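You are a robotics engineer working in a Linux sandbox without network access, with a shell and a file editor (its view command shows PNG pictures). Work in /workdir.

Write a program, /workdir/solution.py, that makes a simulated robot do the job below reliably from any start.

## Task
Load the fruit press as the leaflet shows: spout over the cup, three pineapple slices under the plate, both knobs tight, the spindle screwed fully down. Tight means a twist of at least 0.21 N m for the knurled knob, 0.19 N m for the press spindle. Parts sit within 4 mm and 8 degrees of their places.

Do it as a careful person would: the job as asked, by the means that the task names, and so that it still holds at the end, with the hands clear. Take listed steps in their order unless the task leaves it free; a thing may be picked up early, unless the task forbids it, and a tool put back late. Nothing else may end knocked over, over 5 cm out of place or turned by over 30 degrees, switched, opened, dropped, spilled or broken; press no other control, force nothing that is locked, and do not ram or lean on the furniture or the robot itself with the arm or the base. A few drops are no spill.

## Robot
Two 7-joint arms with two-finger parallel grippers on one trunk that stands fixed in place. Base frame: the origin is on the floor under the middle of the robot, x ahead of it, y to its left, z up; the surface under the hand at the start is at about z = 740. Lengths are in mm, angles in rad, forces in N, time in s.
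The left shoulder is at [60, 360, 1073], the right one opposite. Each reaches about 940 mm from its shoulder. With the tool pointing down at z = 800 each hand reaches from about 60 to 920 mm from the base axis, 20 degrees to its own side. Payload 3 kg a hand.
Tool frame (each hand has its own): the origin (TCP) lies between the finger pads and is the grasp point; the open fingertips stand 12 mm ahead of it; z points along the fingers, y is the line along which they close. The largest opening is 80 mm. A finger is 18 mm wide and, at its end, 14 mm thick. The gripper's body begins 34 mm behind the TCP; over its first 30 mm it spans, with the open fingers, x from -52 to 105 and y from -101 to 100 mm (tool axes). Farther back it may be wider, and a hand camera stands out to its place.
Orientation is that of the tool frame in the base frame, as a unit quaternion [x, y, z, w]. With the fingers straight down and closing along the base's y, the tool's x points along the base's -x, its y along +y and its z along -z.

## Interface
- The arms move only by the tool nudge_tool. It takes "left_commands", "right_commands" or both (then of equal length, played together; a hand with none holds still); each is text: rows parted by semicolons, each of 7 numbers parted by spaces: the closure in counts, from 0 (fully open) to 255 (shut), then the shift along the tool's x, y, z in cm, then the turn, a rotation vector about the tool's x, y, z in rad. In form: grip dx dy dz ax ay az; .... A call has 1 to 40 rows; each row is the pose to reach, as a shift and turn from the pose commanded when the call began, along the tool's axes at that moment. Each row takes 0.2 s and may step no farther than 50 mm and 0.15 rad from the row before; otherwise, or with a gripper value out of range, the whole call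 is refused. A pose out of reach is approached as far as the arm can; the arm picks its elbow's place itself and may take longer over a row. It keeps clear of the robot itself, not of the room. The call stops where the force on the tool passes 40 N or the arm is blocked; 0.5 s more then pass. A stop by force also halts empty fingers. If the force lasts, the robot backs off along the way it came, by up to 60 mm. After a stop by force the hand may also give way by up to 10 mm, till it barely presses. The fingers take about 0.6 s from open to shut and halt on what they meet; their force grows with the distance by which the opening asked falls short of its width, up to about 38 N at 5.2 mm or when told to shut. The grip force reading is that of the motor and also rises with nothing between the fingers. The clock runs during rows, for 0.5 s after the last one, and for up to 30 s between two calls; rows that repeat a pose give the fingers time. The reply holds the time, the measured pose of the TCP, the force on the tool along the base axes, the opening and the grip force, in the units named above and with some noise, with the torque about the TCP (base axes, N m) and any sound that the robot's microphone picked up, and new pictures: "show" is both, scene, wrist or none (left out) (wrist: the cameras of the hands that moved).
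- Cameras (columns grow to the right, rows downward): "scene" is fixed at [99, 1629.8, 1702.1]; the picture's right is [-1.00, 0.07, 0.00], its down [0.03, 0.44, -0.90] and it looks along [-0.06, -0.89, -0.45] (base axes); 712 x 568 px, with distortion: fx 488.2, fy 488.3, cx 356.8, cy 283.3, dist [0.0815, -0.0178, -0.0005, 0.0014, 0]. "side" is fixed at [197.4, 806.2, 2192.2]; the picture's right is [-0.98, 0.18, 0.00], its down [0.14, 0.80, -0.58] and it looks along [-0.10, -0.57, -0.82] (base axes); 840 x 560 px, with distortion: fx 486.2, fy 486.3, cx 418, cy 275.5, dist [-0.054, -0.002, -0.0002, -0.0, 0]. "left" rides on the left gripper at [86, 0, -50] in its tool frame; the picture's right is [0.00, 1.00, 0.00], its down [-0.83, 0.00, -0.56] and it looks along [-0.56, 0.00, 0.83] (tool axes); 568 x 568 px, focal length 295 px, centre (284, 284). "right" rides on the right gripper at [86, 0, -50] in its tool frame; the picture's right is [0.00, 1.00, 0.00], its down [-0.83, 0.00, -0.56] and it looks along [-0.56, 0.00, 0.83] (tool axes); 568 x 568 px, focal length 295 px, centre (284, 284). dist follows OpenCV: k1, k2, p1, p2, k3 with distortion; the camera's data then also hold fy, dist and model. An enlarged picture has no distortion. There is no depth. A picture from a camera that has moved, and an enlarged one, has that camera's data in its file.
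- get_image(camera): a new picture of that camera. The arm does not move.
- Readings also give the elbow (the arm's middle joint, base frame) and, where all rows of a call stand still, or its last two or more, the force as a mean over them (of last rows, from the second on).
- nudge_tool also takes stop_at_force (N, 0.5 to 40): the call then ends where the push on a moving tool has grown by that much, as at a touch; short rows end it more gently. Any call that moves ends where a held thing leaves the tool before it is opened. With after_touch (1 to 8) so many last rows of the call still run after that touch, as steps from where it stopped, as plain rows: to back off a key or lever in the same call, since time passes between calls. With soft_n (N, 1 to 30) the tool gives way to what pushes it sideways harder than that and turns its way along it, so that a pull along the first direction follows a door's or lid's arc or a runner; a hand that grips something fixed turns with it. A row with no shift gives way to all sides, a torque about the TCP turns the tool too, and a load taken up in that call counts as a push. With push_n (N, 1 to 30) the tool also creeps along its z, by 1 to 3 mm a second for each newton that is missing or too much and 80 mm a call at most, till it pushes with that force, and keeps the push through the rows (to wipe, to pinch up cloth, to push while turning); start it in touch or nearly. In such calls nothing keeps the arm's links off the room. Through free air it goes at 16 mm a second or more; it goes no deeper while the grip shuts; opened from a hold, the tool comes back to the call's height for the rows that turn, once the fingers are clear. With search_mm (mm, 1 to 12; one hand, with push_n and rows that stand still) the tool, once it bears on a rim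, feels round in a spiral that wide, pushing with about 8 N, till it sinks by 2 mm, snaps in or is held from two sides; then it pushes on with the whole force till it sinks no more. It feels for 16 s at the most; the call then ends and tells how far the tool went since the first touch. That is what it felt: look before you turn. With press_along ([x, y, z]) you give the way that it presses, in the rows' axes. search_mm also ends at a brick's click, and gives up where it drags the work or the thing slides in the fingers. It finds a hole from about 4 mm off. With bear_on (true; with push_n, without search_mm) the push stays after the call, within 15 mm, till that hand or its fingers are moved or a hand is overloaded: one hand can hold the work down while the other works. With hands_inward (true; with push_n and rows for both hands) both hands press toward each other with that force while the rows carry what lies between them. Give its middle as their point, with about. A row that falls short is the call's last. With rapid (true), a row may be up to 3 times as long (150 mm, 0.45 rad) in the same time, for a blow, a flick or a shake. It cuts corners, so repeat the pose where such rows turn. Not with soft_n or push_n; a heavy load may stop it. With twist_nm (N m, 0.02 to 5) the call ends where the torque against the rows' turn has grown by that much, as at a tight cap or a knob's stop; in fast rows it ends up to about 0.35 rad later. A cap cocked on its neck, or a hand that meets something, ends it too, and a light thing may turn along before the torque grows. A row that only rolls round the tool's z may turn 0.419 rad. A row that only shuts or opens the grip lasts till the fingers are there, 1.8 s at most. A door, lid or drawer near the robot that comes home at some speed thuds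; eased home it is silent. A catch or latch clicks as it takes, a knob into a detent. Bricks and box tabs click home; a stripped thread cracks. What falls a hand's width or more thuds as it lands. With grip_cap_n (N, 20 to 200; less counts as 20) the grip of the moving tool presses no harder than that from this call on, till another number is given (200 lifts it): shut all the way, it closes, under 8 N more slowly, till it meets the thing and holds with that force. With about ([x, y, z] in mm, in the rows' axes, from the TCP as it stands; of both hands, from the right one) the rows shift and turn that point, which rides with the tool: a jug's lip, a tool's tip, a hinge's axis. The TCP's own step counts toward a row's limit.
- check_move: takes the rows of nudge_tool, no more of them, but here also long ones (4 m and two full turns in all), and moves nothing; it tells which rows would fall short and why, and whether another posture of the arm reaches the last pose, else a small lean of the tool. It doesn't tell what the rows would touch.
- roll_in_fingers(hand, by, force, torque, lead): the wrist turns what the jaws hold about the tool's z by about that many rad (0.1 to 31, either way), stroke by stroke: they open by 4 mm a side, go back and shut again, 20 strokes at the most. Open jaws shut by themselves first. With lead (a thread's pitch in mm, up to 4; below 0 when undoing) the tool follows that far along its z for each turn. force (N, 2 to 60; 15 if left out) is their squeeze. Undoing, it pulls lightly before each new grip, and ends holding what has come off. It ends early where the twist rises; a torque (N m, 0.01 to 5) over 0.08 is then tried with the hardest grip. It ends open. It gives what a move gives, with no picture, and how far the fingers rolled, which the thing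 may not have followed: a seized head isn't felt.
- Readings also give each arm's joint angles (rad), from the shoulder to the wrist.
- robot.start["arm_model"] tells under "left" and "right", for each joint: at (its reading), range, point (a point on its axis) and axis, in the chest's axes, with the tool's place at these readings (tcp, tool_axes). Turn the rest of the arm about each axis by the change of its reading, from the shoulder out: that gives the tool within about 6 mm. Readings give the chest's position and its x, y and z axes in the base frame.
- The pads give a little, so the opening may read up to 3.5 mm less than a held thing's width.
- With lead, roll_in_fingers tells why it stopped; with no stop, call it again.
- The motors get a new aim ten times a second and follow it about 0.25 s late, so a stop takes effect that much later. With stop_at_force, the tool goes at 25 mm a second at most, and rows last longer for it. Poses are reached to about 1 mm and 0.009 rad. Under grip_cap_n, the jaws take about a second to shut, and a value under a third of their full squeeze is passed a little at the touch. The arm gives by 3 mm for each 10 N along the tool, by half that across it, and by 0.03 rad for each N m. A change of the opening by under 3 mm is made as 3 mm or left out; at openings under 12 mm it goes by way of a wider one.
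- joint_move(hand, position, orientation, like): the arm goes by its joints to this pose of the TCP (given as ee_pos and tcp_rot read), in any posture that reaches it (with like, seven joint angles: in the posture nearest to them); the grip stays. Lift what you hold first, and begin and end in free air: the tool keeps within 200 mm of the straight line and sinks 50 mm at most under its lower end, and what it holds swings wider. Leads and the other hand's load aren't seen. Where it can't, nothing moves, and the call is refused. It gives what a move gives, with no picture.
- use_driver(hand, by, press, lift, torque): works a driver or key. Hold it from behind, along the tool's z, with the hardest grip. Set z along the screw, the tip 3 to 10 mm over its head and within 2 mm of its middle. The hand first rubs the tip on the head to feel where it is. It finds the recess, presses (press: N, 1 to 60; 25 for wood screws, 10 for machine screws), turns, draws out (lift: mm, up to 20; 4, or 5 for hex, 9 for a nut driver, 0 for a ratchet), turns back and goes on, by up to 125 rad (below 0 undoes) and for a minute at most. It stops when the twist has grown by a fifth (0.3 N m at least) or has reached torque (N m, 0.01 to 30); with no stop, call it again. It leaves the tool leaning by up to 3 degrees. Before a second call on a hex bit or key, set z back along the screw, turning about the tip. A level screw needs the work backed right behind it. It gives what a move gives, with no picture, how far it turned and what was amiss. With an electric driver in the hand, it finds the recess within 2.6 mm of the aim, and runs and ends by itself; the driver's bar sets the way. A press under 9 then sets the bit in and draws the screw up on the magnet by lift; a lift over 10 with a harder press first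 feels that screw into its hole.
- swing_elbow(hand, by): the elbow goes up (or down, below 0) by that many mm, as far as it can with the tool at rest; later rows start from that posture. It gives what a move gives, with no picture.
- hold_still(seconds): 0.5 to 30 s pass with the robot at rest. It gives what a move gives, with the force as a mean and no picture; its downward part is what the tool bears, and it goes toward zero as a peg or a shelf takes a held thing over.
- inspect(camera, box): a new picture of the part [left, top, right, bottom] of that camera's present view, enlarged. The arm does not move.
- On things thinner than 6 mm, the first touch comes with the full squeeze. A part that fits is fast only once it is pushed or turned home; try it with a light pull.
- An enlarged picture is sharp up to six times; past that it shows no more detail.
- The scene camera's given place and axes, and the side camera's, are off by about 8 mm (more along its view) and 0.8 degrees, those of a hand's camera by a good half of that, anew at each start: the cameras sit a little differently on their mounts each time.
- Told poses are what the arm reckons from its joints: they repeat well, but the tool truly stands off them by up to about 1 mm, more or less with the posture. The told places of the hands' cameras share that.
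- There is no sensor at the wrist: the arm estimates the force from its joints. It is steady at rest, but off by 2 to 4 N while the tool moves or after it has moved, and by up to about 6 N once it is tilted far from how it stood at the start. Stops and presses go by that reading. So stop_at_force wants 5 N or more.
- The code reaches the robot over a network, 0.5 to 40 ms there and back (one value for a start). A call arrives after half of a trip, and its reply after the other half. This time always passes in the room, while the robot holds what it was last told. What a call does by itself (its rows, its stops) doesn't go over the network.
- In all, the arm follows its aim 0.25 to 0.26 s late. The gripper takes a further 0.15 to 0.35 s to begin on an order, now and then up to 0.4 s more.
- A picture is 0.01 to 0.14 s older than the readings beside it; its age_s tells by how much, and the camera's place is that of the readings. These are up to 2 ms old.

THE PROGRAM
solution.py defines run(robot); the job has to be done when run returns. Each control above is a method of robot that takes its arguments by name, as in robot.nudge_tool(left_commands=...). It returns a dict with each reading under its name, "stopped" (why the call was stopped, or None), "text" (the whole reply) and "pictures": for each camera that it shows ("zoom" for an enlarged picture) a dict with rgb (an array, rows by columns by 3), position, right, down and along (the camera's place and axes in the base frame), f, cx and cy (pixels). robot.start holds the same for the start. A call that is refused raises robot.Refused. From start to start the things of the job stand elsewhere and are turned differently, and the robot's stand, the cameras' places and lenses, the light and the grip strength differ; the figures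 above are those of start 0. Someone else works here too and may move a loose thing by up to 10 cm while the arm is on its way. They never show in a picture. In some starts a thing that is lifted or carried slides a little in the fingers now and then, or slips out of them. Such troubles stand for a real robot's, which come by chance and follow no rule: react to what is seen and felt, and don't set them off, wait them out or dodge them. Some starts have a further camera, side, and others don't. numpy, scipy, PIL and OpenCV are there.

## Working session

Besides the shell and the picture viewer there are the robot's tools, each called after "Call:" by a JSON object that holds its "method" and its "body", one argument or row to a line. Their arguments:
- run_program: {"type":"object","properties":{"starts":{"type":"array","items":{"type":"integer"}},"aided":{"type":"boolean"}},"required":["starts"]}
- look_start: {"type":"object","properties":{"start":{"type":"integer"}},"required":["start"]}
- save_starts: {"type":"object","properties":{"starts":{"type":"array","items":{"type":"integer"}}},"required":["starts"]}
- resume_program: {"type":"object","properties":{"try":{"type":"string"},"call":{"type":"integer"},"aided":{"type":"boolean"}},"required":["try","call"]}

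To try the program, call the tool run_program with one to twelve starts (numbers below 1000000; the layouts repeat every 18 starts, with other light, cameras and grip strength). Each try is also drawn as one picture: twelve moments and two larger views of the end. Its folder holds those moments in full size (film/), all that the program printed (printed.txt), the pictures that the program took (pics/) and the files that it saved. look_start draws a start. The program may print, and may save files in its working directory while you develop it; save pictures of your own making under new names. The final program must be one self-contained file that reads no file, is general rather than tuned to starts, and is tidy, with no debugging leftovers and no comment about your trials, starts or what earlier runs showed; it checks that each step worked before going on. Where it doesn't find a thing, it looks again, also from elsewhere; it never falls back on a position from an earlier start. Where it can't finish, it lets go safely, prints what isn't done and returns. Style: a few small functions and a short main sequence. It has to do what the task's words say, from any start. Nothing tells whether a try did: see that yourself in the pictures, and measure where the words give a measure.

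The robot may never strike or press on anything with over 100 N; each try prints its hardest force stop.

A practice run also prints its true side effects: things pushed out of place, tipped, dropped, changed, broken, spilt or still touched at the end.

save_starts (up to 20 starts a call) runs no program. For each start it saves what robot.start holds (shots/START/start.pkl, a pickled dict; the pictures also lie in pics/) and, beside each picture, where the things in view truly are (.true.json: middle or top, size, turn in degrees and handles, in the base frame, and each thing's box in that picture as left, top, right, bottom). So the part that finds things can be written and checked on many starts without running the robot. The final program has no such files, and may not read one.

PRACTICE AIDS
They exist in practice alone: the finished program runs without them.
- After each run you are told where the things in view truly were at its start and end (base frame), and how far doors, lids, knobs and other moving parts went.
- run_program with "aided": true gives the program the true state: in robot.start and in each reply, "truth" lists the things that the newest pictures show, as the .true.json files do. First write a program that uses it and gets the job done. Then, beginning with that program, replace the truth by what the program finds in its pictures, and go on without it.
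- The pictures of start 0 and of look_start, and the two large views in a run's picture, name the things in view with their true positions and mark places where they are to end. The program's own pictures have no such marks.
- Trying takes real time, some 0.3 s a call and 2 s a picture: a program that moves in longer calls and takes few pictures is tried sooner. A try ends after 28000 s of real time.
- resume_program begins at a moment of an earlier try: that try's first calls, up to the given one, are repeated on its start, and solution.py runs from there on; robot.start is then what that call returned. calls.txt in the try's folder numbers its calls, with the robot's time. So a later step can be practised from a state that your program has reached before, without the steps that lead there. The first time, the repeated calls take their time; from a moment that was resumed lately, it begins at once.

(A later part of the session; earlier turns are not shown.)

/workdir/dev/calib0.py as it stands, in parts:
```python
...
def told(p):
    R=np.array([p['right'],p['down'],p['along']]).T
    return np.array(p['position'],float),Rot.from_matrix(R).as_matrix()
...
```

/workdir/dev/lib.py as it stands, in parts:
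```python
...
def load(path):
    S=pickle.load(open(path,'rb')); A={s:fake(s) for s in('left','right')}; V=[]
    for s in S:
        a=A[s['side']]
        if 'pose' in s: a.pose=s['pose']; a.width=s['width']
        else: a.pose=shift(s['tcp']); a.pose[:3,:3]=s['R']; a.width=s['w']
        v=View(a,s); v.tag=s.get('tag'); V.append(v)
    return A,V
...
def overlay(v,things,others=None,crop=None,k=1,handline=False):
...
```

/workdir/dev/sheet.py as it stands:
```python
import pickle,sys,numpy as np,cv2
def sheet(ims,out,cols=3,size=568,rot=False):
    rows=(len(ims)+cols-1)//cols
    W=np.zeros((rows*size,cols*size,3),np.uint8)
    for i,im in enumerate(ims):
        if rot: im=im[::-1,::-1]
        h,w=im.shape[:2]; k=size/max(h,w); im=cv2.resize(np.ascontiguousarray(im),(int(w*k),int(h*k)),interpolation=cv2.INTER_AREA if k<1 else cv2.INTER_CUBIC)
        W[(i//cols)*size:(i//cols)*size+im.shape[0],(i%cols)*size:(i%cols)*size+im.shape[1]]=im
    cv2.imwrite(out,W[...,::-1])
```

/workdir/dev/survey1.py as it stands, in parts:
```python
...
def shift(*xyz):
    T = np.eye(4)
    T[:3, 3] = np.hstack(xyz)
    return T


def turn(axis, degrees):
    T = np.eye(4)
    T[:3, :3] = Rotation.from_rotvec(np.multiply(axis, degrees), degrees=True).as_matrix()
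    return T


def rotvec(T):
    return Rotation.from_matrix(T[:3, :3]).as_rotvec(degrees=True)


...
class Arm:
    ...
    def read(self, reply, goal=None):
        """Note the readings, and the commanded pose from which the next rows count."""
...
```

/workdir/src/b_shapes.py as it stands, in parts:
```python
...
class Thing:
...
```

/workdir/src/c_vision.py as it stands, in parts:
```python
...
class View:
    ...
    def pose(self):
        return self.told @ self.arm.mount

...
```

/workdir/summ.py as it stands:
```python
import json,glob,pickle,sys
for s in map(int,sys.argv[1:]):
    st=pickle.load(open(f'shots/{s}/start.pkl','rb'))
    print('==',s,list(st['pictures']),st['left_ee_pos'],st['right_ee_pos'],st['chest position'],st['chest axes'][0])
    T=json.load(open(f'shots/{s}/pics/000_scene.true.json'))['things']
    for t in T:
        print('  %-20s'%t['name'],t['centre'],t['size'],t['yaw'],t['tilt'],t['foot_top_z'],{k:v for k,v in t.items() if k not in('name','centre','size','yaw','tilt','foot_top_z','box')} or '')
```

```bash
cd /workdir && cat src/c_vision.py src/d_arm.py
```

```text
# ---------------------------------------------------------------- seeing

HUES = {'red': (0, 14, .4), 'wood': (31, 11, .25), 'yellow': (50, 12, .3), 'green': (135, 40, .12)}
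FLAT, FREE = (5, 5, 1, .1, .1, 5), (5, 5, 5, 8, 8, 8)      # how far a fit may shift (mm) and turn (degrees)


class View:
    """A hand camera's picture."""

    def __init__(self, arm, picture):
        self.arm, self.rgb, self.f = arm, picture['rgb'], picture['f']
        self.centre = np.array([picture['cx'], picture['cy']]) - .5
        self.told = shift(picture['position'])
        axes = np.c_[picture['right'], picture['down'], picture['along']]
        self.told[:3, :3] = Rotation.from_matrix(axes).as_matrix()
        self.hand, self.cache = Thing(hand(arm.width), arm.pose), {}

    @property
    def pose(self):
        return self.told @ self.arm.mount

    def pixels(self, points):
        q = carry(inv(self.pose), points)
        return q[..., :2] / np.maximum(q[..., 2:], 1) * self.f + self.centre

    def scale(self, point):
        """Pixels to the mm at that point."""
        return self.f / max(carry(inv(self.pose), point)[2], 1)

    def shows(self, points, things=()):
        ways = self.pose[:3, 3] - points
        inside = (abs(self.pixels(points) / self.rgb.shape[1::-1] - .5) < .49).all(-1)
        return inside & (entry([self.hand, *things], points, unit(ways), -.4) > np.linalg.norm(ways, axis=1))

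    def edges(self, thing, others):
        """The thing's visible edge points, and the normals of the edges in the picture."""
        kind, eye = thing.kind, carry(inv(thing.pose), self.pose[:3, 3])
        sides = np.vstack([p.sides(eye) for p in kind.solids])
        points = carry(thing.pose, np.r_[kind.points, sides])
        tangents = np.r_[kind.tangents, 0 * sides + Z] @ thing.pose[:3, :3].T
        seen = self.shows(points, [thing, *others])
        along = self.pixels(points[seen] + tangents[seen]) - self.pixels(points[seen])
        return points[seen], unit(along)[:, ::-1] * [1, -1]

    def field(self, blur):
        """Strength of the edges by direction (as doubled angles), from 0 to 1, at that blur in pixels."""
        level = max(round(2 * np.log2(blur)), 0)
        if level not in self.cache:
            blur = 2 ** (level / 2)
            image = cv2.GaussianBlur(np.sqrt(np.float32(self.rgb) + 10), (0, 0), .8 * blur)
            gx, gy = (cv2.Sobel(image, -1, *d, ksize=1) * blur for d in ((1, 0), (0, 1)))
            xx, yy, xy = (gx * gx).sum(2), (gy * gy).sum(2), (gx * gy).sum(2)
            floor = .03 + 2 * np.median((xx + yy)[::4, ::4])
            self.cache[level] = np.dstack([xx - yy, 2 * xy]) / (xx + yy + floor)[..., None]
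        return self.cache[level]

    def mask(self, colour):
        if colour not in self.cache:
            flat = self.rgb[::4, ::4].reshape(-1, 3) + 1.
            grey = np.median(flat[np.ptp(flat, axis=1) <= .25 * flat.max(1)], 0)
            image = cv2.GaussianBlur(np.float32(self.rgb / grey), (0, 0), 1)
            hue, depth, light = cv2.split(cv2.cvtColor(image, cv2.COLOR_RGB2HSV))
            if colour == 'dark':
                self.cache[colour] = np.float32((light < .7) & (depth < .4))
            else:
                middle, spread, least = HUES[colour]
                self.cache[colour] = np.float32((abs((hue - middle + 180) % 360 - 180) < spread) & (depth > least))
        return self.cache[colour]


def sample(image, pixels):
    flat = np.float32(pixels).reshape(-1, 1, 2)
    parts = [cv2.remap(image, flat[i:i + 30000], None, cv2.INTER_LINEAR) for i in range(0, len(flat), 30000)]
    return np.vstack(parts).reshape(*pixels.shape[:-1], -1)


def scores(thing, views, others, offsets=np.zeros((1, 3)), blur=.6, most=1000):
    """How well the pictures bear out the thing's edges, for each offset of it."""
    total, count = np.zeros(len(offsets)), 25
    for view in views:
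        points, normals = view.edges(thing, others)
        if len(points):
            step = len(points) // most + 1
            nx, ny = normals[::step].T
            found = sample(view.field(blur * view.scale(thing.key)), view.pixels(points[::step] + offsets[:, None]))
            total += step * (found[..., 0] @ (nx * nx - ny * ny) + found[..., 1] @ (2 * nx * ny))
            count += step * len(nx)
    return total / count


def edge_rows(view, thing, others, reach):
    """For each edge point: how it moves with the thing, how far off the picture has it, and how clearly."""
    points, normals = view.edges(thing, others)
    if not len(points):
        return np.zeros((0, 8))
    scale = view.scale(thing.key)
    reach, blur = max(reach * scale, 1.5), max(reach * scale / 4, .7)
    steps = np.linspace(-reach, reach, 17)
    spots = view.pixels(points)[:, None] + steps[:, None] * normals[:, None]
    image = cv2.GaussianBlur(np.float32(view.rgb) ** .75, (0, 0), blur)
    half = blur * .7 * normals[:, None]
    slope = np.linalg.norm(sample(image, spots + half) - sample(image, spots - half), axis=2)
    left, mid, right = slope[:, :-2], slope[:, 1:-1], slope[:, 2:]
    merit = ((mid >= left) & (mid > right)) * mid / (mid + 4) * np.exp(-(steps[1:-1] / reach) ** 2)
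    best = np.arange(len(points)), merit.argmax(1)
    between = ((left - right) / np.minimum(left + right - 2 * mid, -1e-6))[best].clip(-1, 1) * reach / 16
    moves = np.stack([((view.pixels(points + d) - view.pixels(points)) * normals).sum(1) for d in np.eye(3)], 1)
    turns = np.radians(np.cross(points - thing.key, moves))
    weight = merit[best] / max(1, .4 * scale) ** 2
    off = steps[1:-1][best[1]] + between
    return np.c_[moves, turns, off, weight / (1 + (2.5 * off / reach) ** 2)]


def fit(thing, views, others, loose=FREE, reaches=(3, 2, 1.4, 1, 1), around=0):
    """Move the thing onto its edges in the pictures, after trying places that far around; gives its score."""
    others = [t for t in others if t is not thing]
    if around:
        offsets = grid(np.zeros(3), around, max(around / 10, 1))
        thing.pose = shift(offsets[scores(thing, views, others, offsets, max(around / 14, .7), 200).argmax()]) @ thing.pose
    moved, stiff = np.zeros(6), np.diag(4 / np.square(loose))
    for reach in reaches:
        rows = np.vstack([edge_rows(view, thing, others, reach) for view in views])
        J, off, weight = rows[:, :6], rows[:, 6], rows[:, 7]
        step = np.linalg.solve(J.T * weight @ J + stiff, J.T * weight @ off - stiff @ moved)
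        thing.pose = shift(thing.key + step[:3]) @ turn(step[3:], 1) @ shift(-thing.key) @ thing.pose
        moved += step
    thing.score = scores(thing, views, others)[0]
    return thing.score


def grid(middle, reach, step):
    xs, ys = (np.arange(-(r // step), r // step + 1) * step for r in np.broadcast_to(reach, 2))
    return middle + np.stack(np.meshgrid(xs, ys, [0.]), -1).reshape(-1, 3)


def nearest(views, point, count=4):
    return sorted((v for v in views if v.shows(point[None])[0]), key=lambda v: -v.scale(point))[:count]


def search(kind, views, others, middle, reach, count=1):
    """The best matches for a kind of thing that lies within reach of a place on the table."""
    step = max(kind.size / 14, 2)
    spots = grid(middle, reach, step)
    flats = [t for t in others if t.kind in (TRAY, BOARD)]
    spots[:, 2] += (12 - entry(flats, spots + 12 * Z, -Z)).clip(0)
    spots = spots[entry([t for t in others if t not in flats], spots + 6 * Z, Z, 4) > 0]
    if kind.colour:
        spots = spots[coloured(views, spots + max(kind.rests.values()) * Z, kind.colour)]
    tiles, found = np.unique(spots[:, :2] // 120, axis=0, return_inverse=True)[1], []
    for tile in np.unique(tiles):
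        here = spots[tiles == tile]
        centre = here.mean(0)
        close = nearest(views, centre)
        for lean, height in kind.rests.items():
            for heading in range(0, 360 if lean % 180 else kind.period or 1, 15 if kind is KNOB else 10):
                thing = Thing(kind, shift(centre + height * Z) @ turn(Z, heading) @ turn(Y, lean) @ shift(-kind.key))
                values = scores(thing, close, others, here - centre, .7 * step, 60)
                for _ in range(count):
                    best = values.argmax()
                    found.append((values[best], Thing(kind, shift(here[best] - centre) @ thing.pose)))
                    values[np.linalg.norm(here - here[best], axis=1) < kind.size] = -1
    found = [thing for _, thing in sorted(found, key=lambda f: -f[0])]
    tried = []
    while found and len(tried) < 5 * count:
        thing = found[0]
        found = [t for t in found if np.linalg.norm(t.key - thing.key) > kind.size or angle(t, thing) > 25]
        close = nearest(views, thing.key, 5)
        if close:
            fit(thing, close, others, FREE, (2 * step, 1.5 * step, step, 2, 1.5, 1))
            tried.append(thing)
    chosen = []
    for thing in sorted(tried, key=lambda t: -t.score):
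        if all(np.linalg.norm(thing.key - t.key) > kind.size for t in chosen):
            chosen.append(thing)
    return chosen[:count + 1]


def angle(a, b):
    """How differently two things of a kind are turned, as far as it can be seen."""
    between = inv(a.pose) @ b.pose
    return np.linalg.norm(rotvec(between)) if a.kind.period else tilt(between)


def coloured(views, points, colour):
    votes, seen = np.zeros((2, len(points)))
    for view in views:
        shown = view.shows(points)
        votes += shown * sample(view.mask(colour), view.pixels(points))[:, 0]
        seen += shown
    return votes > np.maximum(.55 * seen, min(len(views) / 2, 1.2))


def calibrate(views):
    """Find how the hand cameras sit on their mounts from features that they see from several poses.
    Gives the features' places."""
    sift, features, pairs = cv2.SIFT_create(1500, contrastThreshold=.015, enable_precise_upscale=True), [], []
    for view in views:
        keys, marks = sift.detectAndCompute(cv2.cvtColor(view.rgb, cv2.COLOR_RGB2GRAY), None)
        features.append((np.array([[*(k.pt - view.centre) / view.f, 1] for k in keys]), marks))
    for i, j in itertools.combinations(range(len(views)), 2):
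        for a, b in cv2.BFMatcher().knnMatch(features[i][1], features[j][1], k=2):
            rays = features[i][0][a.queryIdx], features[j][0][a.trainIdx]
            if a.distance < .72 * b.distance and np.linalg.norm(rays[0] - rays[1]) > .06:
                pairs.append((i, j, *rays))
    i, j, first, second = map(np.array, zip(*pairs))
    arms = list({view.arm.side: view.arm for view in views}.values())

    def rays(x):
        for arm, m in zip(arms, x.reshape(-1, 6)):
            arm.mount = shift(m[:3] * 3) @ turn(m[3:], .4)
        T = np.array([view.pose for view in views])
        a, b = np.einsum('nij,nj->ni', T[i, :3, :3], first), np.einsum('nij,nj->ni', T[j, :3, :3], second)
        return T[i, :3, 3], T[j, :3, 3] - T[i, :3, 3], a, b

    def misses(x):
        _, base, a, b = rays(x)
        na, nb = np.cross(base, a), np.cross(base, b)
        return np.r_[views[0].f * (na * b).sum(1) / np.sqrt((na * na + nb * nb).sum(1)), .3 * x]

    x = np.zeros(6 * len(arms))
    for scale in (3, 1, .4):
        x = least_squares(misses, x, loss='cauchy', f_scale=scale).x
    start, base, a, b = rays(x)
    across = np.cross(a, b)
    places = start + a * ((np.cross(base, b) * across).sum(1) / (across * across).sum(1))[:, None]
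    return places[(abs(misses(x)[:len(i)]) < 1) & (np.linalg.norm(across, axis=1) > .15)]


# ---------------------------------------------------------------- arms

class Arm:
    def __init__(self, robot, side):
        self.robot, self.side, self.sign = robot, side, 1 if side == 'left' else -1
        joint = robot.start['arm_model'][side]['point'][0]
        self.shoulder = np.add(robot.start['chest position'], joint)
        self.mount, self.grip = np.eye(4), 0
        self.read(robot.start)

    def read(self, reply, goal=None):
        """Note the readings, and the commanded pose from which the next rows count."""
        self.pose = shift(reply[self.side + '_ee_pos'])
        self.pose[:3, :3] = Rotation.from_quat(reply[self.side + '_tcp_rot']).as_matrix()
        self.width, self.aim = reply[self.side + '_width'], self.pose
        if goal is not None and not reply['stopped']:
            miss = inv(goal) @ self.pose
            if np.linalg.norm(miss[:3, 3]) < 2.5 and np.linalg.norm(rotvec(miss)) < 1.5:
                self.aim = goal @ shift(miss[:3, 3] / 4) @ turn(rotvec(miss), 1 / 4)
        return reply

    def angles(self, T):
        """Position, lean and heading, the heading counted within the wrist's range."""
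        lean = swing(-Z, T[:3, 2])
        middle = bearing(T[:3, 3] - self.shoulder) - 45 * self.sign
        heading = bearing((turn(lean, -1) @ T @ DOWN)[:3, 0])
        return np.r_[T[:3, 3], lean, (heading - middle + 180) % 360 - 180 + middle]

    def path(self, poses, step, degrees):
        out = []
        for a, b in itertools.pairwise([self.angles(T) for T in [self.aim, *poses]]):
            turned = np.linalg.norm((b - a)[3:6]) + abs(b - a)[6]
            n = int(max(np.linalg.norm((b - a)[:3]) / step, turned / degrees)) + 1
            out += [shift(v[:3]) @ turn(v[3:6], 1) @ turn(Z, v[6]) @ DOWN for v in np.linspace(a, b, n + 1)[1:]]
        return out

    def rows(self, poses):
        rows, last = [], np.zeros(3)
        for T in poses:
            D = inv(self.aim) @ T
            w = np.radians(rotvec(D))
            last = min(w, w - 2 * np.pi * unit(w), key=lambda v: np.linalg.norm(v - last))
            rows.append('%d %.3f %.3f %.3f %.5f %.5f %.5f' % (self.grip, *D[:3, 3] / 10, *last))
        return {self.side + '_commands': ';'.join(rows)}

    def reaches(self, *poses):
        try:
            return 'every row is in reach' in self.robot.check_move(**self.rows(self.path(poses, 400, 60)))['text']
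        except self.robot.Refused:
            return False

    def move(self, *poses, step=45, **options):
        """Go through the poses; tells why the arm stopped early, if it did."""
        path = self.path(poses, step, 8) + [poses[-1]]
        for i in range(0, len(path), 40):
            part = path[i:i + 40]
            reply = self.read(self.robot.nudge_tool(**self.rows(part), **options), part[-1])
            if reply['stopped']:
                return reply['stopped']

    def open_to(self, width, **options):
        self.grip = round(255 * (1 - min(width, 80) / 80))
        self.read(self.robot.nudge_tool(**self.rows([self.aim]), **options), self.aim)
```

```bash
cd /workdir; cat dev/lib.py dev/t1.py dev/survey1.py | head -250
```

```text
import sys,pickle,json,glob,time,os,types
sys.path.insert(0,'/workdir/dev')
from sheet import sheet
for f in sorted(glob.glob('/workdir/src/[a-e]_*.py')): exec(compile(open(f).read(),f,'exec'))
np.set_printoptions(precision=2,suppress=True,linewidth=170)
def fake(side): return types.SimpleNamespace(side=side,mount=np.eye(4))
def load(path):
    S=pickle.load(open(path,'rb')); A={s:fake(s) for s in('left','right')}; V=[]
    for s in S:
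        a=A[s['side']]
        if 'pose' in s: a.pose=s['pose']; a.width=s['width']
        else: a.pose=shift(s['tcp']); a.pose[:3,:3]=s['R']; a.width=s['w']
        v=View(a,s); v.tag=s.get('tag'); V.append(v)
    return A,V
def truth(n): 
    T={}
    for f in glob.glob(f'/workdir/shots/{n%18}/pics/*.true.json')+glob.glob(f'/workdir/shots/{n%18+18}/pics/*.true.json'):
        for t in json.load(open(f))['things']: T[(t['name'],*t['centre'])]=t
    return list(T.values())
def overlay(v,things,others=None,crop=None,k=1,handline=False):
    im=cv2.resize(v.rgb,None,fx=k,fy=k,interpolation=cv2.INTER_CUBIC) if k!=1 else v.rgb.copy()
    for t in things:
        P,N=v.edges(t,[o for o in (others if others is not None else things) if o is not t])
        for p in (v.pixels(P)+.5)*k-.5: cv2.circle(im,tuple(map(int,(p*16).round())),14,(255,0,255) if t.kind.colour!='red' else (0,255,255),-1,cv2.LINE_AA,4)
    if handline:
        for p in (v.pixels(carry(v.hand.pose,v.hand.kind.points))+.5)*k-.5:
            if abs(p).max()<3000: cv2.circle(im,tuple(map(int,(p*16).round())),12,(0,255,0),-1,cv2.LINE_AA,4)
    if crop is not None:
        c=(v.pixels(crop[0])*k).astype(int); r=int(crop[1]*v.scale(crop[0])*k)
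        im=cv2.copyMakeBorder(im,r,r,r,r,cv2.BORDER_CONSTANT); c=np.clip(c,0,568*k); im=im[c[1]:c[1]+2*r,c[0]:c[0]+2*r]
    return im
def mountstr(a): return '%s %s'%(a.mount[:3,3].round(2),rotvec(a.mount).round(2))
from lib import *
for f in sorted(glob.glob('runs/01[45]_start*/shots.pkl')):
    A,V=load(f); t=time.time(); P=calibrate(V); t=time.time()-t
    print(f[5:16],len(P),'%.1fs'%t,[mountstr(a) for a in A.values()])
    pickle.dump(({s:a.mount for s,a in A.items()},P),open(f.replace('shots','cal'),'wb'))
    for s,a in A.items(): calibrate([v for v in V if v.arm is a])
    z=P[(abs(P[:,2]-740)<3)&(P[:,0]>300),2]
    print('   single      ',[mountstr(a) for a in A.values()],'table',len(z),np.median(z).round(2))
"""Load the fruit press: cup, pan, sleeve, three slices, plate, crossbar, two knobs, spindle.

Lengths are in mm, poses are 4 x 4 matrices in the base frame. Every thing is modelled as a few
prisms, which serve both to fit it to the hand cameras' pictures and to keep the hands off it.
"""
import itertools

import cv2
import numpy as np
from scipy.optimize import least_squares
from scipy.spatial.transform import Rotation

X, Y, Z = np.eye(3)
DOWN = np.diag([-1., 1, -1, 1])             # fingers down, camera on the robot's side
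TRAVEL = 1030                               # height at which the hands cross the table


class Failed(Exception):
    """A step that can't be done."""


# ---------------------------------------------------------------- poses

def shift(*xyz):
    T = np.eye(4)
    T[:3, 3] = np.hstack(xyz)
    return T


def turn(axis, degrees):
    T = np.eye(4)
    T[:3, :3] = Rotation.from_rotvec(np.multiply(axis, degrees), degrees=True).as_matrix()
    return T


def rotvec(T):
    return Rotation.from_matrix(T[:3, :3]).as_rotvec(degrees=True)


def carry(T, points):
    return points @ T[:3, :3].T + T[:3, 3]


def unit(v):
    return v / (np.linalg.norm(v, axis=-1, keepdims=True) + 1e-12)


def swing(a, b):
    """The smallest turn that takes direction a to direction b, as a rotation vector."""
    return unit(np.cross(a, b) + 1e-9 * X) * np.degrees(np.arccos(np.clip(a @ b, -1, 1)))


def tilt(T):
    return np.linalg.norm(swing(Z, T[:3, 2]))


def bearing(v):
    return np.degrees(np.arctan2(v[1], v[0]))


def at_height(T, z):
    return shift(0, 0, z - T[2, 3]) @ T


inv = np.linalg.inv


# ---------------------------------------------------------------- arms

class Arm:
    def __init__(self, robot, side):
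        self.robot, self.side, self.sign = robot, side, 1 if side == 'left' else -1
        joint = robot.start['arm_model'][side]['point'][0]
        self.shoulder = np.add(robot.start['chest position'], joint)
        self.mount, self.grip = np.eye(4), 0
        self.read(robot.start)

    def read(self, reply, goal=None):
        """Note the readings, and the commanded pose from which the next rows count."""
        self.pose = shift(reply[self.side + '_ee_pos'])
        self.pose[:3, :3] = Rotation.from_quat(reply[self.side + '_tcp_rot']).as_matrix()
        self.width, self.aim = reply[self.side + '_width'], self.pose
        if goal is not None and not reply['stopped']:
            miss = inv(goal) @ self.pose
            if np.linalg.norm(miss[:3, 3]) < 2.5 and np.linalg.norm(rotvec(miss)) < 1.5:
                self.aim = goal @ shift(miss[:3, 3] / 4) @ turn(rotvec(miss), 1 / 4)
        return reply

    def angles(self, T):
        """Position, lean and heading, the heading counted within the wrist's range."""
        lean = swing(-Z, T[:3, 2])
        middle = bearing(T[:3, 3] - self.shoulder) - 45 * self.sign
        heading = bearing((turn(lean, -1) @ T @ DOWN)[:3, 0])
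        return np.r_[T[:3, 3], lean, (heading - middle + 180) % 360 - 180 + middle]

    def path(self, poses, step, degrees):
        out = []
        for a, b in itertools.pairwise([self.angles(T) for T in [self.aim, *poses]]):
            turned = np.linalg.norm((b - a)[3:6]) + abs(b - a)[6]
            n = int(max(np.linalg.norm((b - a)[:3]) / step, turned / degrees)) + 1
            out += [shift(v[:3]) @ turn(v[3:6], 1) @ turn(Z, v[6]) @ DOWN for v in np.linspace(a, b, n + 1)[1:]]
        return out

    def rows(self, poses):
        rows, last = [], np.zeros(3)
        for T in poses:
            D = inv(self.aim) @ T
            w = np.radians(rotvec(D))
            last = min(w, w - 2 * np.pi * unit(w), key=lambda v: np.linalg.norm(v - last))
            rows.append('%d %.3f %.3f %.3f %.5f %.5f %.5f' % (self.grip, *D[:3, 3] / 10, *last))
        return {self.side + '_commands': ';'.join(rows)}

    def reaches(self, *poses):
        try:
            return 'every row is in reach' in self.robot.check_move(**self.rows(self.path(poses, 400, 60)))['text']
        except self.robot.Refused:
            return False

    def move(self, *poses, step=45, **options):
        """Go through the poses; tells why the arm stopped early, if it did."""
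        path = self.path(poses, step, 8) + [poses[-1]]
        for i in range(0, len(path), 40):
            part = path[i:i + 40]
            reply = self.read(self.robot.nudge_tool(**self.rows(part), **options), part[-1])
            if reply['stopped']:
                return reply['stopped']

    def open_to(self, width, **options):
        self.grip = round(255 * (1 - min(width, 80) / 80))
        self.read(self.robot.nudge_tool(**self.rows([self.aim]), **options), self.aim)
import pickle,time
SURVEY=[(500,400,1060,0,20),(620,420,1020,-75,5),(640,300,1020,70,25),(600,200,1040,20,38),(470,120,1000,-10,-12),(660,60,1010,-100,22),(560,40,1000,25,10)]
def run(robot):
    L,R=Arm(robot,'left'),Arm(robot,'right'); S=[]
    for a in (R,L): a.move(shift(400,a.sign*450,1080)@DOWN)
    for a in (L,R):
        for x,y,z,yaw,t in SURVEY:
            T=shift(x,a.sign*y,z)@turn(Z,a.sign*yaw)@turn(Y,t)@DOWN
            t0=time.time(); ok=a.reaches(T); t1=time.time()
            st=a.move(T) if ok else 'unreachable'; t2=time.time()
            r=robot.get_image(camera=a.side); p=dict(r['pictures'][a.side]); p.update(side=a.side,pose=a.pose,width=a.width,truth=r.get('truth')); S.append(p)
            print(a.side,st,(a.pose-T)[:3,3].round(1),rotvec(inv(T)@a.pose).round(2),r.get('time'),'%.1f %.1f %.1f'%(t1-t0,t2-t1,time.time()-t2))
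        a.move(shift(400,a.sign*450,1080)@DOWN)
    pickle.dump(S,open('shots.pkl','wb'))
```

```bash
cd /workdir && cat dev/sheet.py; python3 summ.py 0 5 14; ls runs/015_start0 runs/003_start0 runs/006_start0; python3 -c "
import json,glob
print(open(glob.glob('shots/0/pics/*left.true.json')[0]).read()[:1500])"
```

```text
import pickle,sys,numpy as np,cv2
def sheet(ims,out,cols=3,size=568,rot=False):
    rows=(len(ims)+cols-1)//cols
    W=np.zeros((rows*size,cols*size,3),np.uint8)
    for i,im in enumerate(ims):
        if rot: im=im[::-1,::-1]
        h,w=im.shape[:2]; k=size/max(h,w); im=cv2.resize(np.ascontiguousarray(im),(int(w*k),int(h*k)),interpolation=cv2.INTER_AREA if k<1 else cv2.INTER_CUBIC)
        W[(i//cols)*size:(i//cols)*size+im.shape[0],(i%cols)*size:(i%cols)*size+im.shape[1]]=im
    cv2.imwrite(out,W[...,::-1])
== 0 ['scene', 'right', 'left', 'side'] [464.9, 221.1, 1016.3] [621.8, -244.2, 1005.7] [0.0, -0.1, 1073.0] [1.0, 0.0004, 0.0]
  fruit press frame    [673.0, -36.0, 829.0] [190.0, 210.0, 178.0] 1.0 0 [740.0, 918.0] 
  juice cup            [725.0, 305.0, 764.0] [52.0, 52.0, 40.0] -90.0 0 [744.0, 784.0] 
  spouted juice pan    [747.0, 157.0, 755.0] [100.0, 129.0, 22.0] -90.0 0 [744.0, 766.0] 
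  perforated sleeve    [785.0, 265.0, 779.0] [70.0, 70.0, 70.0] -90.0 0 [744.0, 814.0] 
  pineapple slice      [638.0, 301.0, 752.0] [58.0, 58.0, 17.0] -90.0 0 [744.0, 761.0] 
  pineapple slice      [502.0, 183.0, 748.0] [58.0, 58.0, 17.0] -27.0 0 [740.0, 757.0] 
  pineapple slice      [629.0, 161.0, 752.0] [58.0, 58.0, 17.0] -163.0 0 [744.0, 761.0] 
  press plate          [555.0, -463.0, 757.0] [62.0, 62.0, 23.0] 93.0 11 [739.0, 775.0] 
  press crossbar       [703.0, -350.0, 770.0] [168.0, 28.0, 20.0] -97.0 0 [760.0, 780.0] 
  knurled knob         [815.0, -441.0, 754.0] [30.0, 30.0, 18.0] -20.0 53 [734.0, 773.0] 
  knurled knob         [597.0, -399.0, 759.0] [30.0, 30.0, 18.0] 88.0 0 [750.0, 768.0] 
  press spindle        [631.0, -241.0, 765.0] [54.0, 54.0, 90.0] 100.0 69 [724.0, 807.0] 
  press parts board    [703.0, -350.0, 765.0] [240.0, 220.0, 50.0] -97.0 0 [740.0, 790.0] 
  red press tray       [710.0, 215.0, 745.0] [260.0, 240.0, 10.0] -90.0 0 [740.0, 750.0] 
  fruit press leaflet  [967.0, -32.0, 873.0] [420.0, 193.0, 265.0] -93.0 0 [740.0, 1005.0] 
== 5 ['scene', 'right', 'left', 'side'] [511.3, 90.3, 1054.2] [486.7, -318.3, 1015.3] [-0.1, -0.1, 1073.1] [1.0, 0.0004, 0.0]
  fruit press frame    [601.0, -215.0, 829.0] [190.0, 210.0, 178.0] -93.0 0 [740.0, 918.0] 
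  juice cup            [603.0, 140.0, 764.0] [52.0, 52.0, 40.0] 179.0 0 [744.0, 784.0] 
  spouted juice pan    [646.0, -17.0, 755.0] [100.0, 129.0, 22.0] -94.0 0 [744.0, 766.0] 
  perforated sleeve    [692.0, 88.0, 779.0] [70.0, 70.0, 70.0] -94.0 0 [744.0, 814.0] 
  pineapple slice      [502.0, 232.0, 748.0] [58.0, 58.0, 17.0] -31.0 0 [740.0, 757.0] 
  pineapple slice      [541.0, 49.0, 752.0] [58.0, 58.0, 17.0] -44.0 0 [744.0, 761.0] 
  pineapple slice      [535.0, -37.0, 752.0] [58.0, 58.0, 17.0] 6.0 0 [744.0, 761.0] 
  press plate          [470.0, -518.0, 757.0] [62.0, 62.0, 23.0] -88.0 10 [740.0, 774.0] 
  press crossbar       [607.0, -470.0, 770.0] [168.0, 28.0, 20.0] -89.0 0 [760.0, 780.0] 
  knurled knob         [725.0, -379.0, 753.0] [30.0, 30.0, 18.0] 144.0 55 [732.0, 775.0] 
  knurled knob         [556.0, -585.0, 759.0] [30.0, 30.0, 18.0] -127.0 0 [750.0, 768.0] 
  press spindle        [701.0, -537.0, 767.0] [54.0, 54.0, 90.0] 63.0 72 [727.0, 807.0] 
  red press tray       [613.0, 43.0, 745.0] [260.0, 240.0, 10.0] -94.0 0 [740.0, 750.0] 
  press parts board    [607.0, -470.0, 765.0] [240.0, 220.0, 50.0] -89.0 0 [740.0, 790.0] 
  fruit press leaflet  [876.0, -199.0, 873.0] [420.0, 193.0, 265.0] -90.0 0 [740.0, 1005.0] 
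== 14 ['scene', 'right', 'left', 'side'] [636.3, 267.0, 1033.4] [526.4, -198.8, 1072.3] [-0.1, 0.1, 1073.1] [1.0, 0.0, 0.0]
  fruit press frame    [674.0, -93.0, 829.0] [190.0, 210.0, 178.0] -97.0 0 [740.0, 918.0] 
  juice cup            [698.0, 265.0, 764.0] [52.0, 52.0, 40.0] -91.0 0 [744.0, 784.0] 
  spouted juice pan    [717.0, 117.0, 755.0] [100.0, 129.0, 22.0] -91.0 0 [744.0, 766.0] 
  perforated sleeve    [757.0, 224.0, 779.0] [70.0, 70.0, 70.0] -91.0 0 [744.0, 814.0] 
  pineapple slice      [596.0, 274.0, 752.0] [58.0, 58.0, 17.0] 137.0 0 [744.0, 761.0] 
  pineapple slice      [414.0, 131.0, 748.0] [58.0, 58.0, 17.0] 151.0 0 [740.0, 757.0] 
  pineapple slice      [607.0, 91.0, 752.0] [58.0, 58.0, 17.0] 9.0 0 [744.0, 761.0] 
  press plate          [507.0, -454.0, 751.0] [62.0, 62.0, 23.0] 169.0 0 [740.0, 763.0] 
  press crossbar       [656.0, -354.0, 770.0] [168.0, 28.0, 20.0] -91.0 0 [760.0, 780.0] 
  knurled knob         [717.0, -274.0, 759.0] [30.0, 30.0, 18.0] -94.0 0 [750.0, 768.0] 
  knurled knob         [629.0, -522.0, 749.0] [30.0, 30.0, 18.0] 72.0 180 [740.0, 758.0] 
  press spindle        [602.0, -258.0, 766.0] [54.0, 54.0, 90.0] 50.0 70 [722.0, 810.0] 
  red press tray       [681.0, 176.0, 745.0] [260.0, 240.0, 10.0] -91.0 0 [740.0, 750.0] 
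  press parts board    [656.0, -354.0, 765.0] [240.0, 220.0, 50.0] -91.0 0 [740.0, 790.0] 
  fruit press leaflet  [905.0, -210.0, 873.0] [420.0, 193.0, 265.0] -90.0 0 [740.0, 1005.0] 
runs/003_start0:
calls.txt
film
film.png
pics
printed.txt
shots.pkl
solution.py

runs/006_start0:
calls.txt
film
film.png
pics
printed.txt
shots.pkl
solution.py

runs/015_start0:
cal.pkl
calls.txt
film
film.png
pics
printed.txt
shots.pkl
solution.py
{"time_s": 0.0, "things": [{"name": "fruit press frame", "centre": [673.0, -36.0, 829.0], "size": [190.0, 210.0, 178.0], "yaw": 1.0, "tilt": 0, "foot_top_z": [740.0, 918.0], "box": [11, 276, 191, 416]}, {"name": "juice cup", "centre": [725.0, 305.0, 764.0], "size": [52.0, 52.0, 40.0], "yaw": -90.0, "tilt": 0, "foot_top_z": [744.0, 784.0], "box": [326, 345, 364, 388]}, {"name": "spouted juice pan", "centre": [747.0, 157.0, 755.0], "size": [100.0, 129.0, 22.0], "yaw": -90.0, "tilt": 0, "foot_top_z": [744.0, 766.0], "box": [214, 337, 278, 402]}, {"name": "perforated sleeve", "centre": [785.0, 265.0, 779.0], "size": [70.0, 70.0, 70.0], "yaw": -90.0, "tilt": 0, "foot_top_z": [744.0, 814.0], "box": [292, 366, 341, 433]}, {"name": "pineapple slice", "centre": [638.0, 301.0, 752.0], "size": [58.0, 58.0, 17.0], "yaw": -90.0, "tilt": 0, "foot_top_z": [744.0, 761.0], "box": [323, 296, 368, 335]}, {"name": "pineapple slice", "centre": [502.0, 183.0, 748.0], "size": [58.0, 58.0, 17.0], "yaw": -27.0, "tilt": 0, "foot_top_z": [740.0, 757.0], "box": [224, 193, 277, 247]}, {"name": "pineapple slice", "centre": [629.0, 161.0, 752.0], "size": [58.0, 58.0, 17.0], "yaw": -163.0, "tilt": 0, "foot_top_z": [744.0, 761.0], "box": [219, 291, 264, 330]}, {"name": "press plate", "centre": [555.0, -463.0, 757.0], "size": [62.0, 62.0, 23.0], "yaw": 93.0, "tilt": 11, "foot_top_z":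 [739.0, 775.0]}, {"name": "press crossbar", "centre": [703.0, -350.0, 770.0], "size": [168.0, 28.0, 20.0], "yaw": -97.0, "tilt"
```

View /workdir/start0/pics/000_side.png

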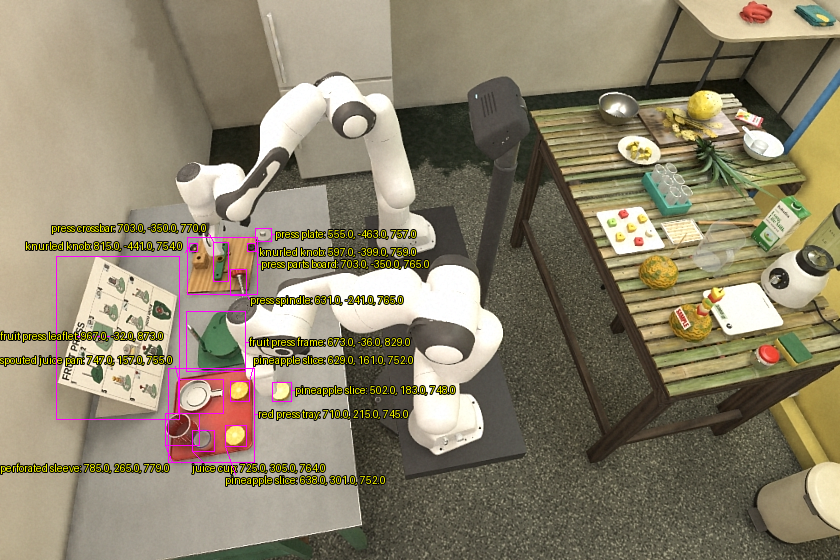

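```bash
cd /workdir/dev && cat > t2.py <<'E'
from lib import *
A,V=load('runs/015_start0/shots.pkl')
sheet([v.rgb for v in V],'pics/s0.png',cols=5,size=400,rot=True)
E
python3 t2.py; cat ../summ.py
```

```text
import json,glob,pickle,sys
for s in map(int,sys.argv[1:]):
    st=pickle.load(open(f'shots/{s}/start.pkl','rb'))
    print('==',s,list(st['pictures']),st['left_ee_pos'],st['right_ee_pos'],st['chest position'],st['chest axes'][0])
    T=json.load(open(f'shots/{s}/pics/000_scene.true.json'))['things']
    for t in T:
        print('  %-20s'%t['name'],t['centre'],t['size'],t['yaw'],t['tilt'],t['foot_top_z'],{k:v for k,v in t.items() if k not in('name','centre','size','yaw','tilt','foot_top_z','box')} or '')
```

View /workdir/pics/s0.png

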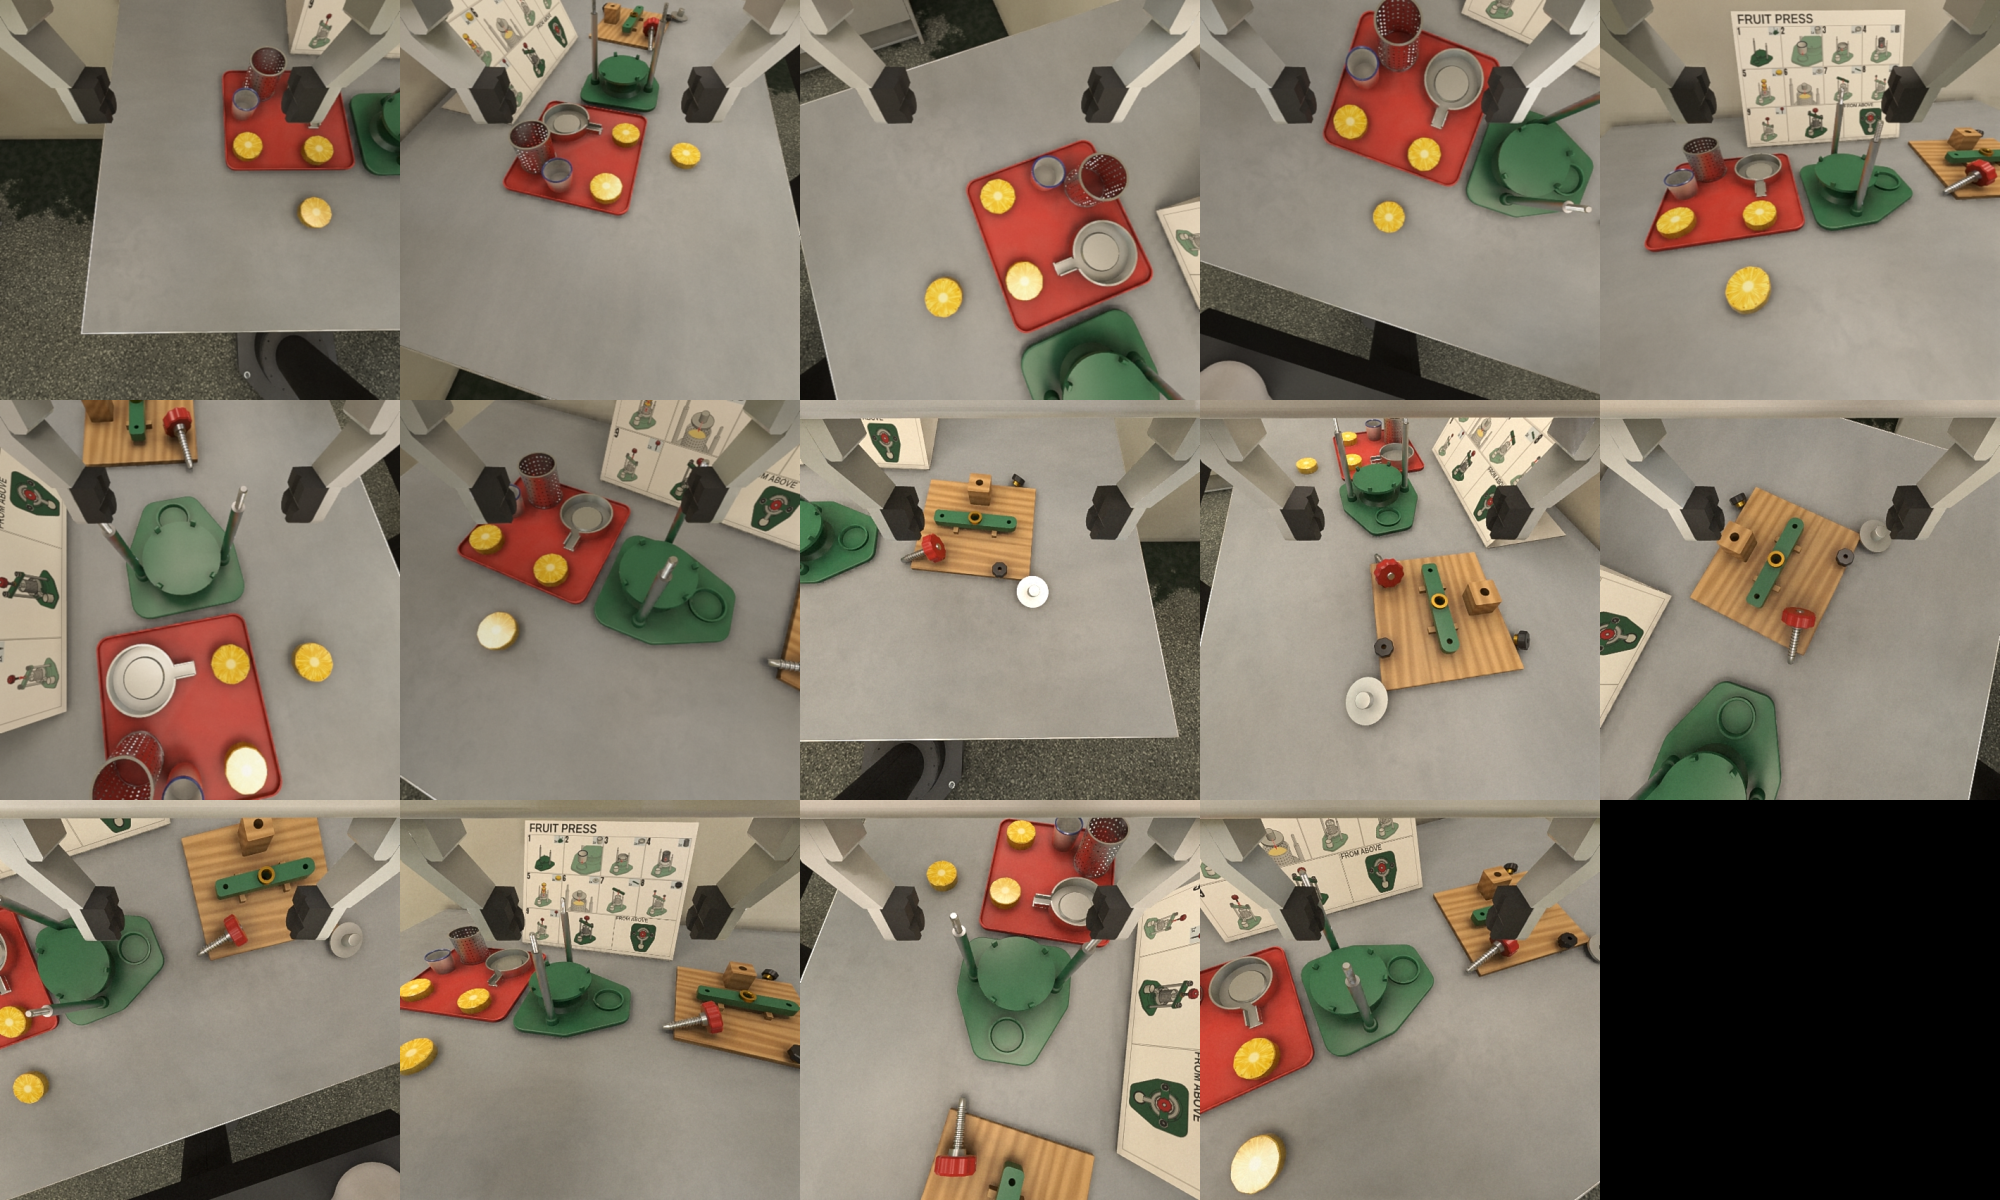

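```bash
cd /workdir/dev && cat > t3.py <<'E'
from lib import *
A,V=load('runs/003_start0/shots.pkl')
A['right'].mount=shift(2.73,2.54,0)@turn(np.array([-.433,-.043,.234]),1)
A['left'].mount=shift(1.35,-3.35,3.0)@turn(np.array([.323,-.596,.654]),1)
for i,v in enumerate(V): print(i,v.tag,v.arm.side,v.told[:3,3].round(),round(v.f),v.rgb.shape)
def mk(k,x,y,z,yaw,t=0): return Thing(k,shift(x,y,z)@turn(Z,yaw)@turn(Y,t))
fr=mk(FRAME,672,-6.2,740,1.1)
vs=[v for v in V if v.tag in('frame','framez')]
t=time.time(); print(fit(fr,vs,[]),fr.pose[:3,3],rotvec(fr.pose),time.time()-t)
sheet([overlay(v,[fr],k=2,handline=True) for v in vs[:6]],'pics/o.png',cols=3,size=660,rot=True)
E
python3 t3.py
```

```text
0 f0 right [ 536. -245. 1056.] 1198 (568, 568, 3)
1 f1 right [ 536. -245. 1056.] 1198 (568, 568, 3)
2 cal right [ 466. -200. 1074.] 295 (568, 568, 3)
3 cal right [ 609.  -76. 1080.] 295 (568, 568, 3)
4 cal right [ 627. -201. 1086.] 295 (568, 568, 3)
5 cal right [ 607. -324. 1079.] 295 (568, 568, 3)
6 cal right [ 724. -274. 1100.] 295 (568, 568, 3)
7 cal right [ 794. -221. 1091.] 295 (568, 568, 3)
8 cal right [ 680. -440. 1054.] 295 (568, 568, 3)
9 frame right [ 673.  -22. 1050.] 295 (568, 568, 3)
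10 framez right [ 673.  -22. 1050.] 591 (568, 568, 3)
11 frame right [ 673. -178. 1032.] 295 (568, 568, 3)
12 framez right [ 673. -178. 1032.] 591 (568, 568, 3)
13 frame right [ 672. -261.  943.] 295 (568, 568, 3)
14 framez right [ 672. -261.  943.] 591 (568, 568, 3)
15 frame right [ 653.  -80. 1034.] 295 (568, 568, 3)
16 framez right [ 653.  -80. 1034.] 591 (568, 568, 3)
17 frame right [ 510.  -22. 1041.] 295 (568, 568, 3)
18 framez right [ 510.  -22. 1041.] 591 (568, 568, 3)
19 frame right [ 592.  122. 1039.] 295 (568, 568, 3)
20 framez right [ 592.  122. 1039.] 591 (568, 568, 3)
21 bar right [ 695. -348.  979.] 591 (568, 568, 3)
22 bar right [ 552. -350.  906.] 591 (568, 568, 3)
23 bar right [ 677. -201.  907.] 591 (568, 568, 3)
24 spindle right [ 630. -241.  965.] 1049 (568, 568, 3)
25 spindle right [ 480. -241.  896.] 1049 (568, 568, 3)
26 spindle right [604. -91. 895.] 1049 (568, 568, 3)
27 knob right [ 596. -400.  959.] 1049 (568, 568, 3)
28 knob right [ 446. -400.  890.] 1049 (568, 568, 3)
29 knob right [ 571. -250.  889.] 1049 (568, 568, 3)
30 knob2 right [ 726. -381.  940.] 1049 (568, 568, 3)
31 knob2 right [ 664. -441.  885.] 1049 (568, 568, 3)
32 knob2 right [ 789. -292.  886.] 1049 (568, 568, 3)
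33 plate right [ 555. -463.  956.] 1049 (568, 568, 3)
34 plate right [ 403. -463.  888.] 1049 (568, 568, 3)
35 plate right [ 530. -314.  888.] 1049 (568, 568, 3)
36 block right [ 714. -346.  966.] 1049 (568, 568, 3)
37 block right [ 624. -359.  912.] 1049 (568, 568, 3)
38 block right [ 750. -209.  910.] 1049 (568, 568, 3)
39 cal left [ 486.  152. 1074.] 295 (568, 568, 3)
40 cal left [ 628.   26. 1078.] 295 (568, 568, 3)
41 cal left [ 647.  151. 1085.] 295 (568, 568, 3)
42 cal left [ 628.  275. 1078.] 295 (568, 568, 3)
43 cal left [ 744.  226. 1098.] 295 (568, 568, 3)
44 cal left [ 813.  170. 1090.] 295 (568, 568, 3)
45 cal left [ 700.  391. 1054.] 295 (568, 568, 3)
46 cup left [706. 325. 998.] 839 (568, 568, 3)
47 cup left [558. 308. 908.] 839 (568, 568, 3)
48 cup left [696. 470. 908.] 839 (568, 568, 3)
49 sleeve left [733. 341. 974.] 839 (568, 568, 3)
50 sleeve left [618. 266. 922.] 839 (568, 568, 3)
51 sleeve left [756. 430. 922.] 839 (568, 568, 3)
52 pan left [728. 264. 961.] 839 (568, 568, 3)
53 pan left [580. 158. 898.] 839 (568, 568, 3)
54 pan left [719. 321. 898.] 839 (568, 568, 3)
55 slice left [502. 183. 968.] 839 (568, 568, 3)
56 slice left [336. 183. 891.] 839 (568, 568, 3)
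57 slice left [473. 348. 892.] 839 (568, 568, 3)
58 hand left [ 480.  180. 1047.] 295 (568, 568, 3)
59 hand left [ 480.  180. 1047.] 295 (568, 568, 3)
60 hand left [ 480.  180. 1047.] 295 (568, 568, 3)
61 hand left [ 480.  180. 1047.] 295 (568, 568, 3)
0.60835449289886 [672.85  -6.37 739.77] [0.04 0.02 1.4 ] 1.3672099113464355
```

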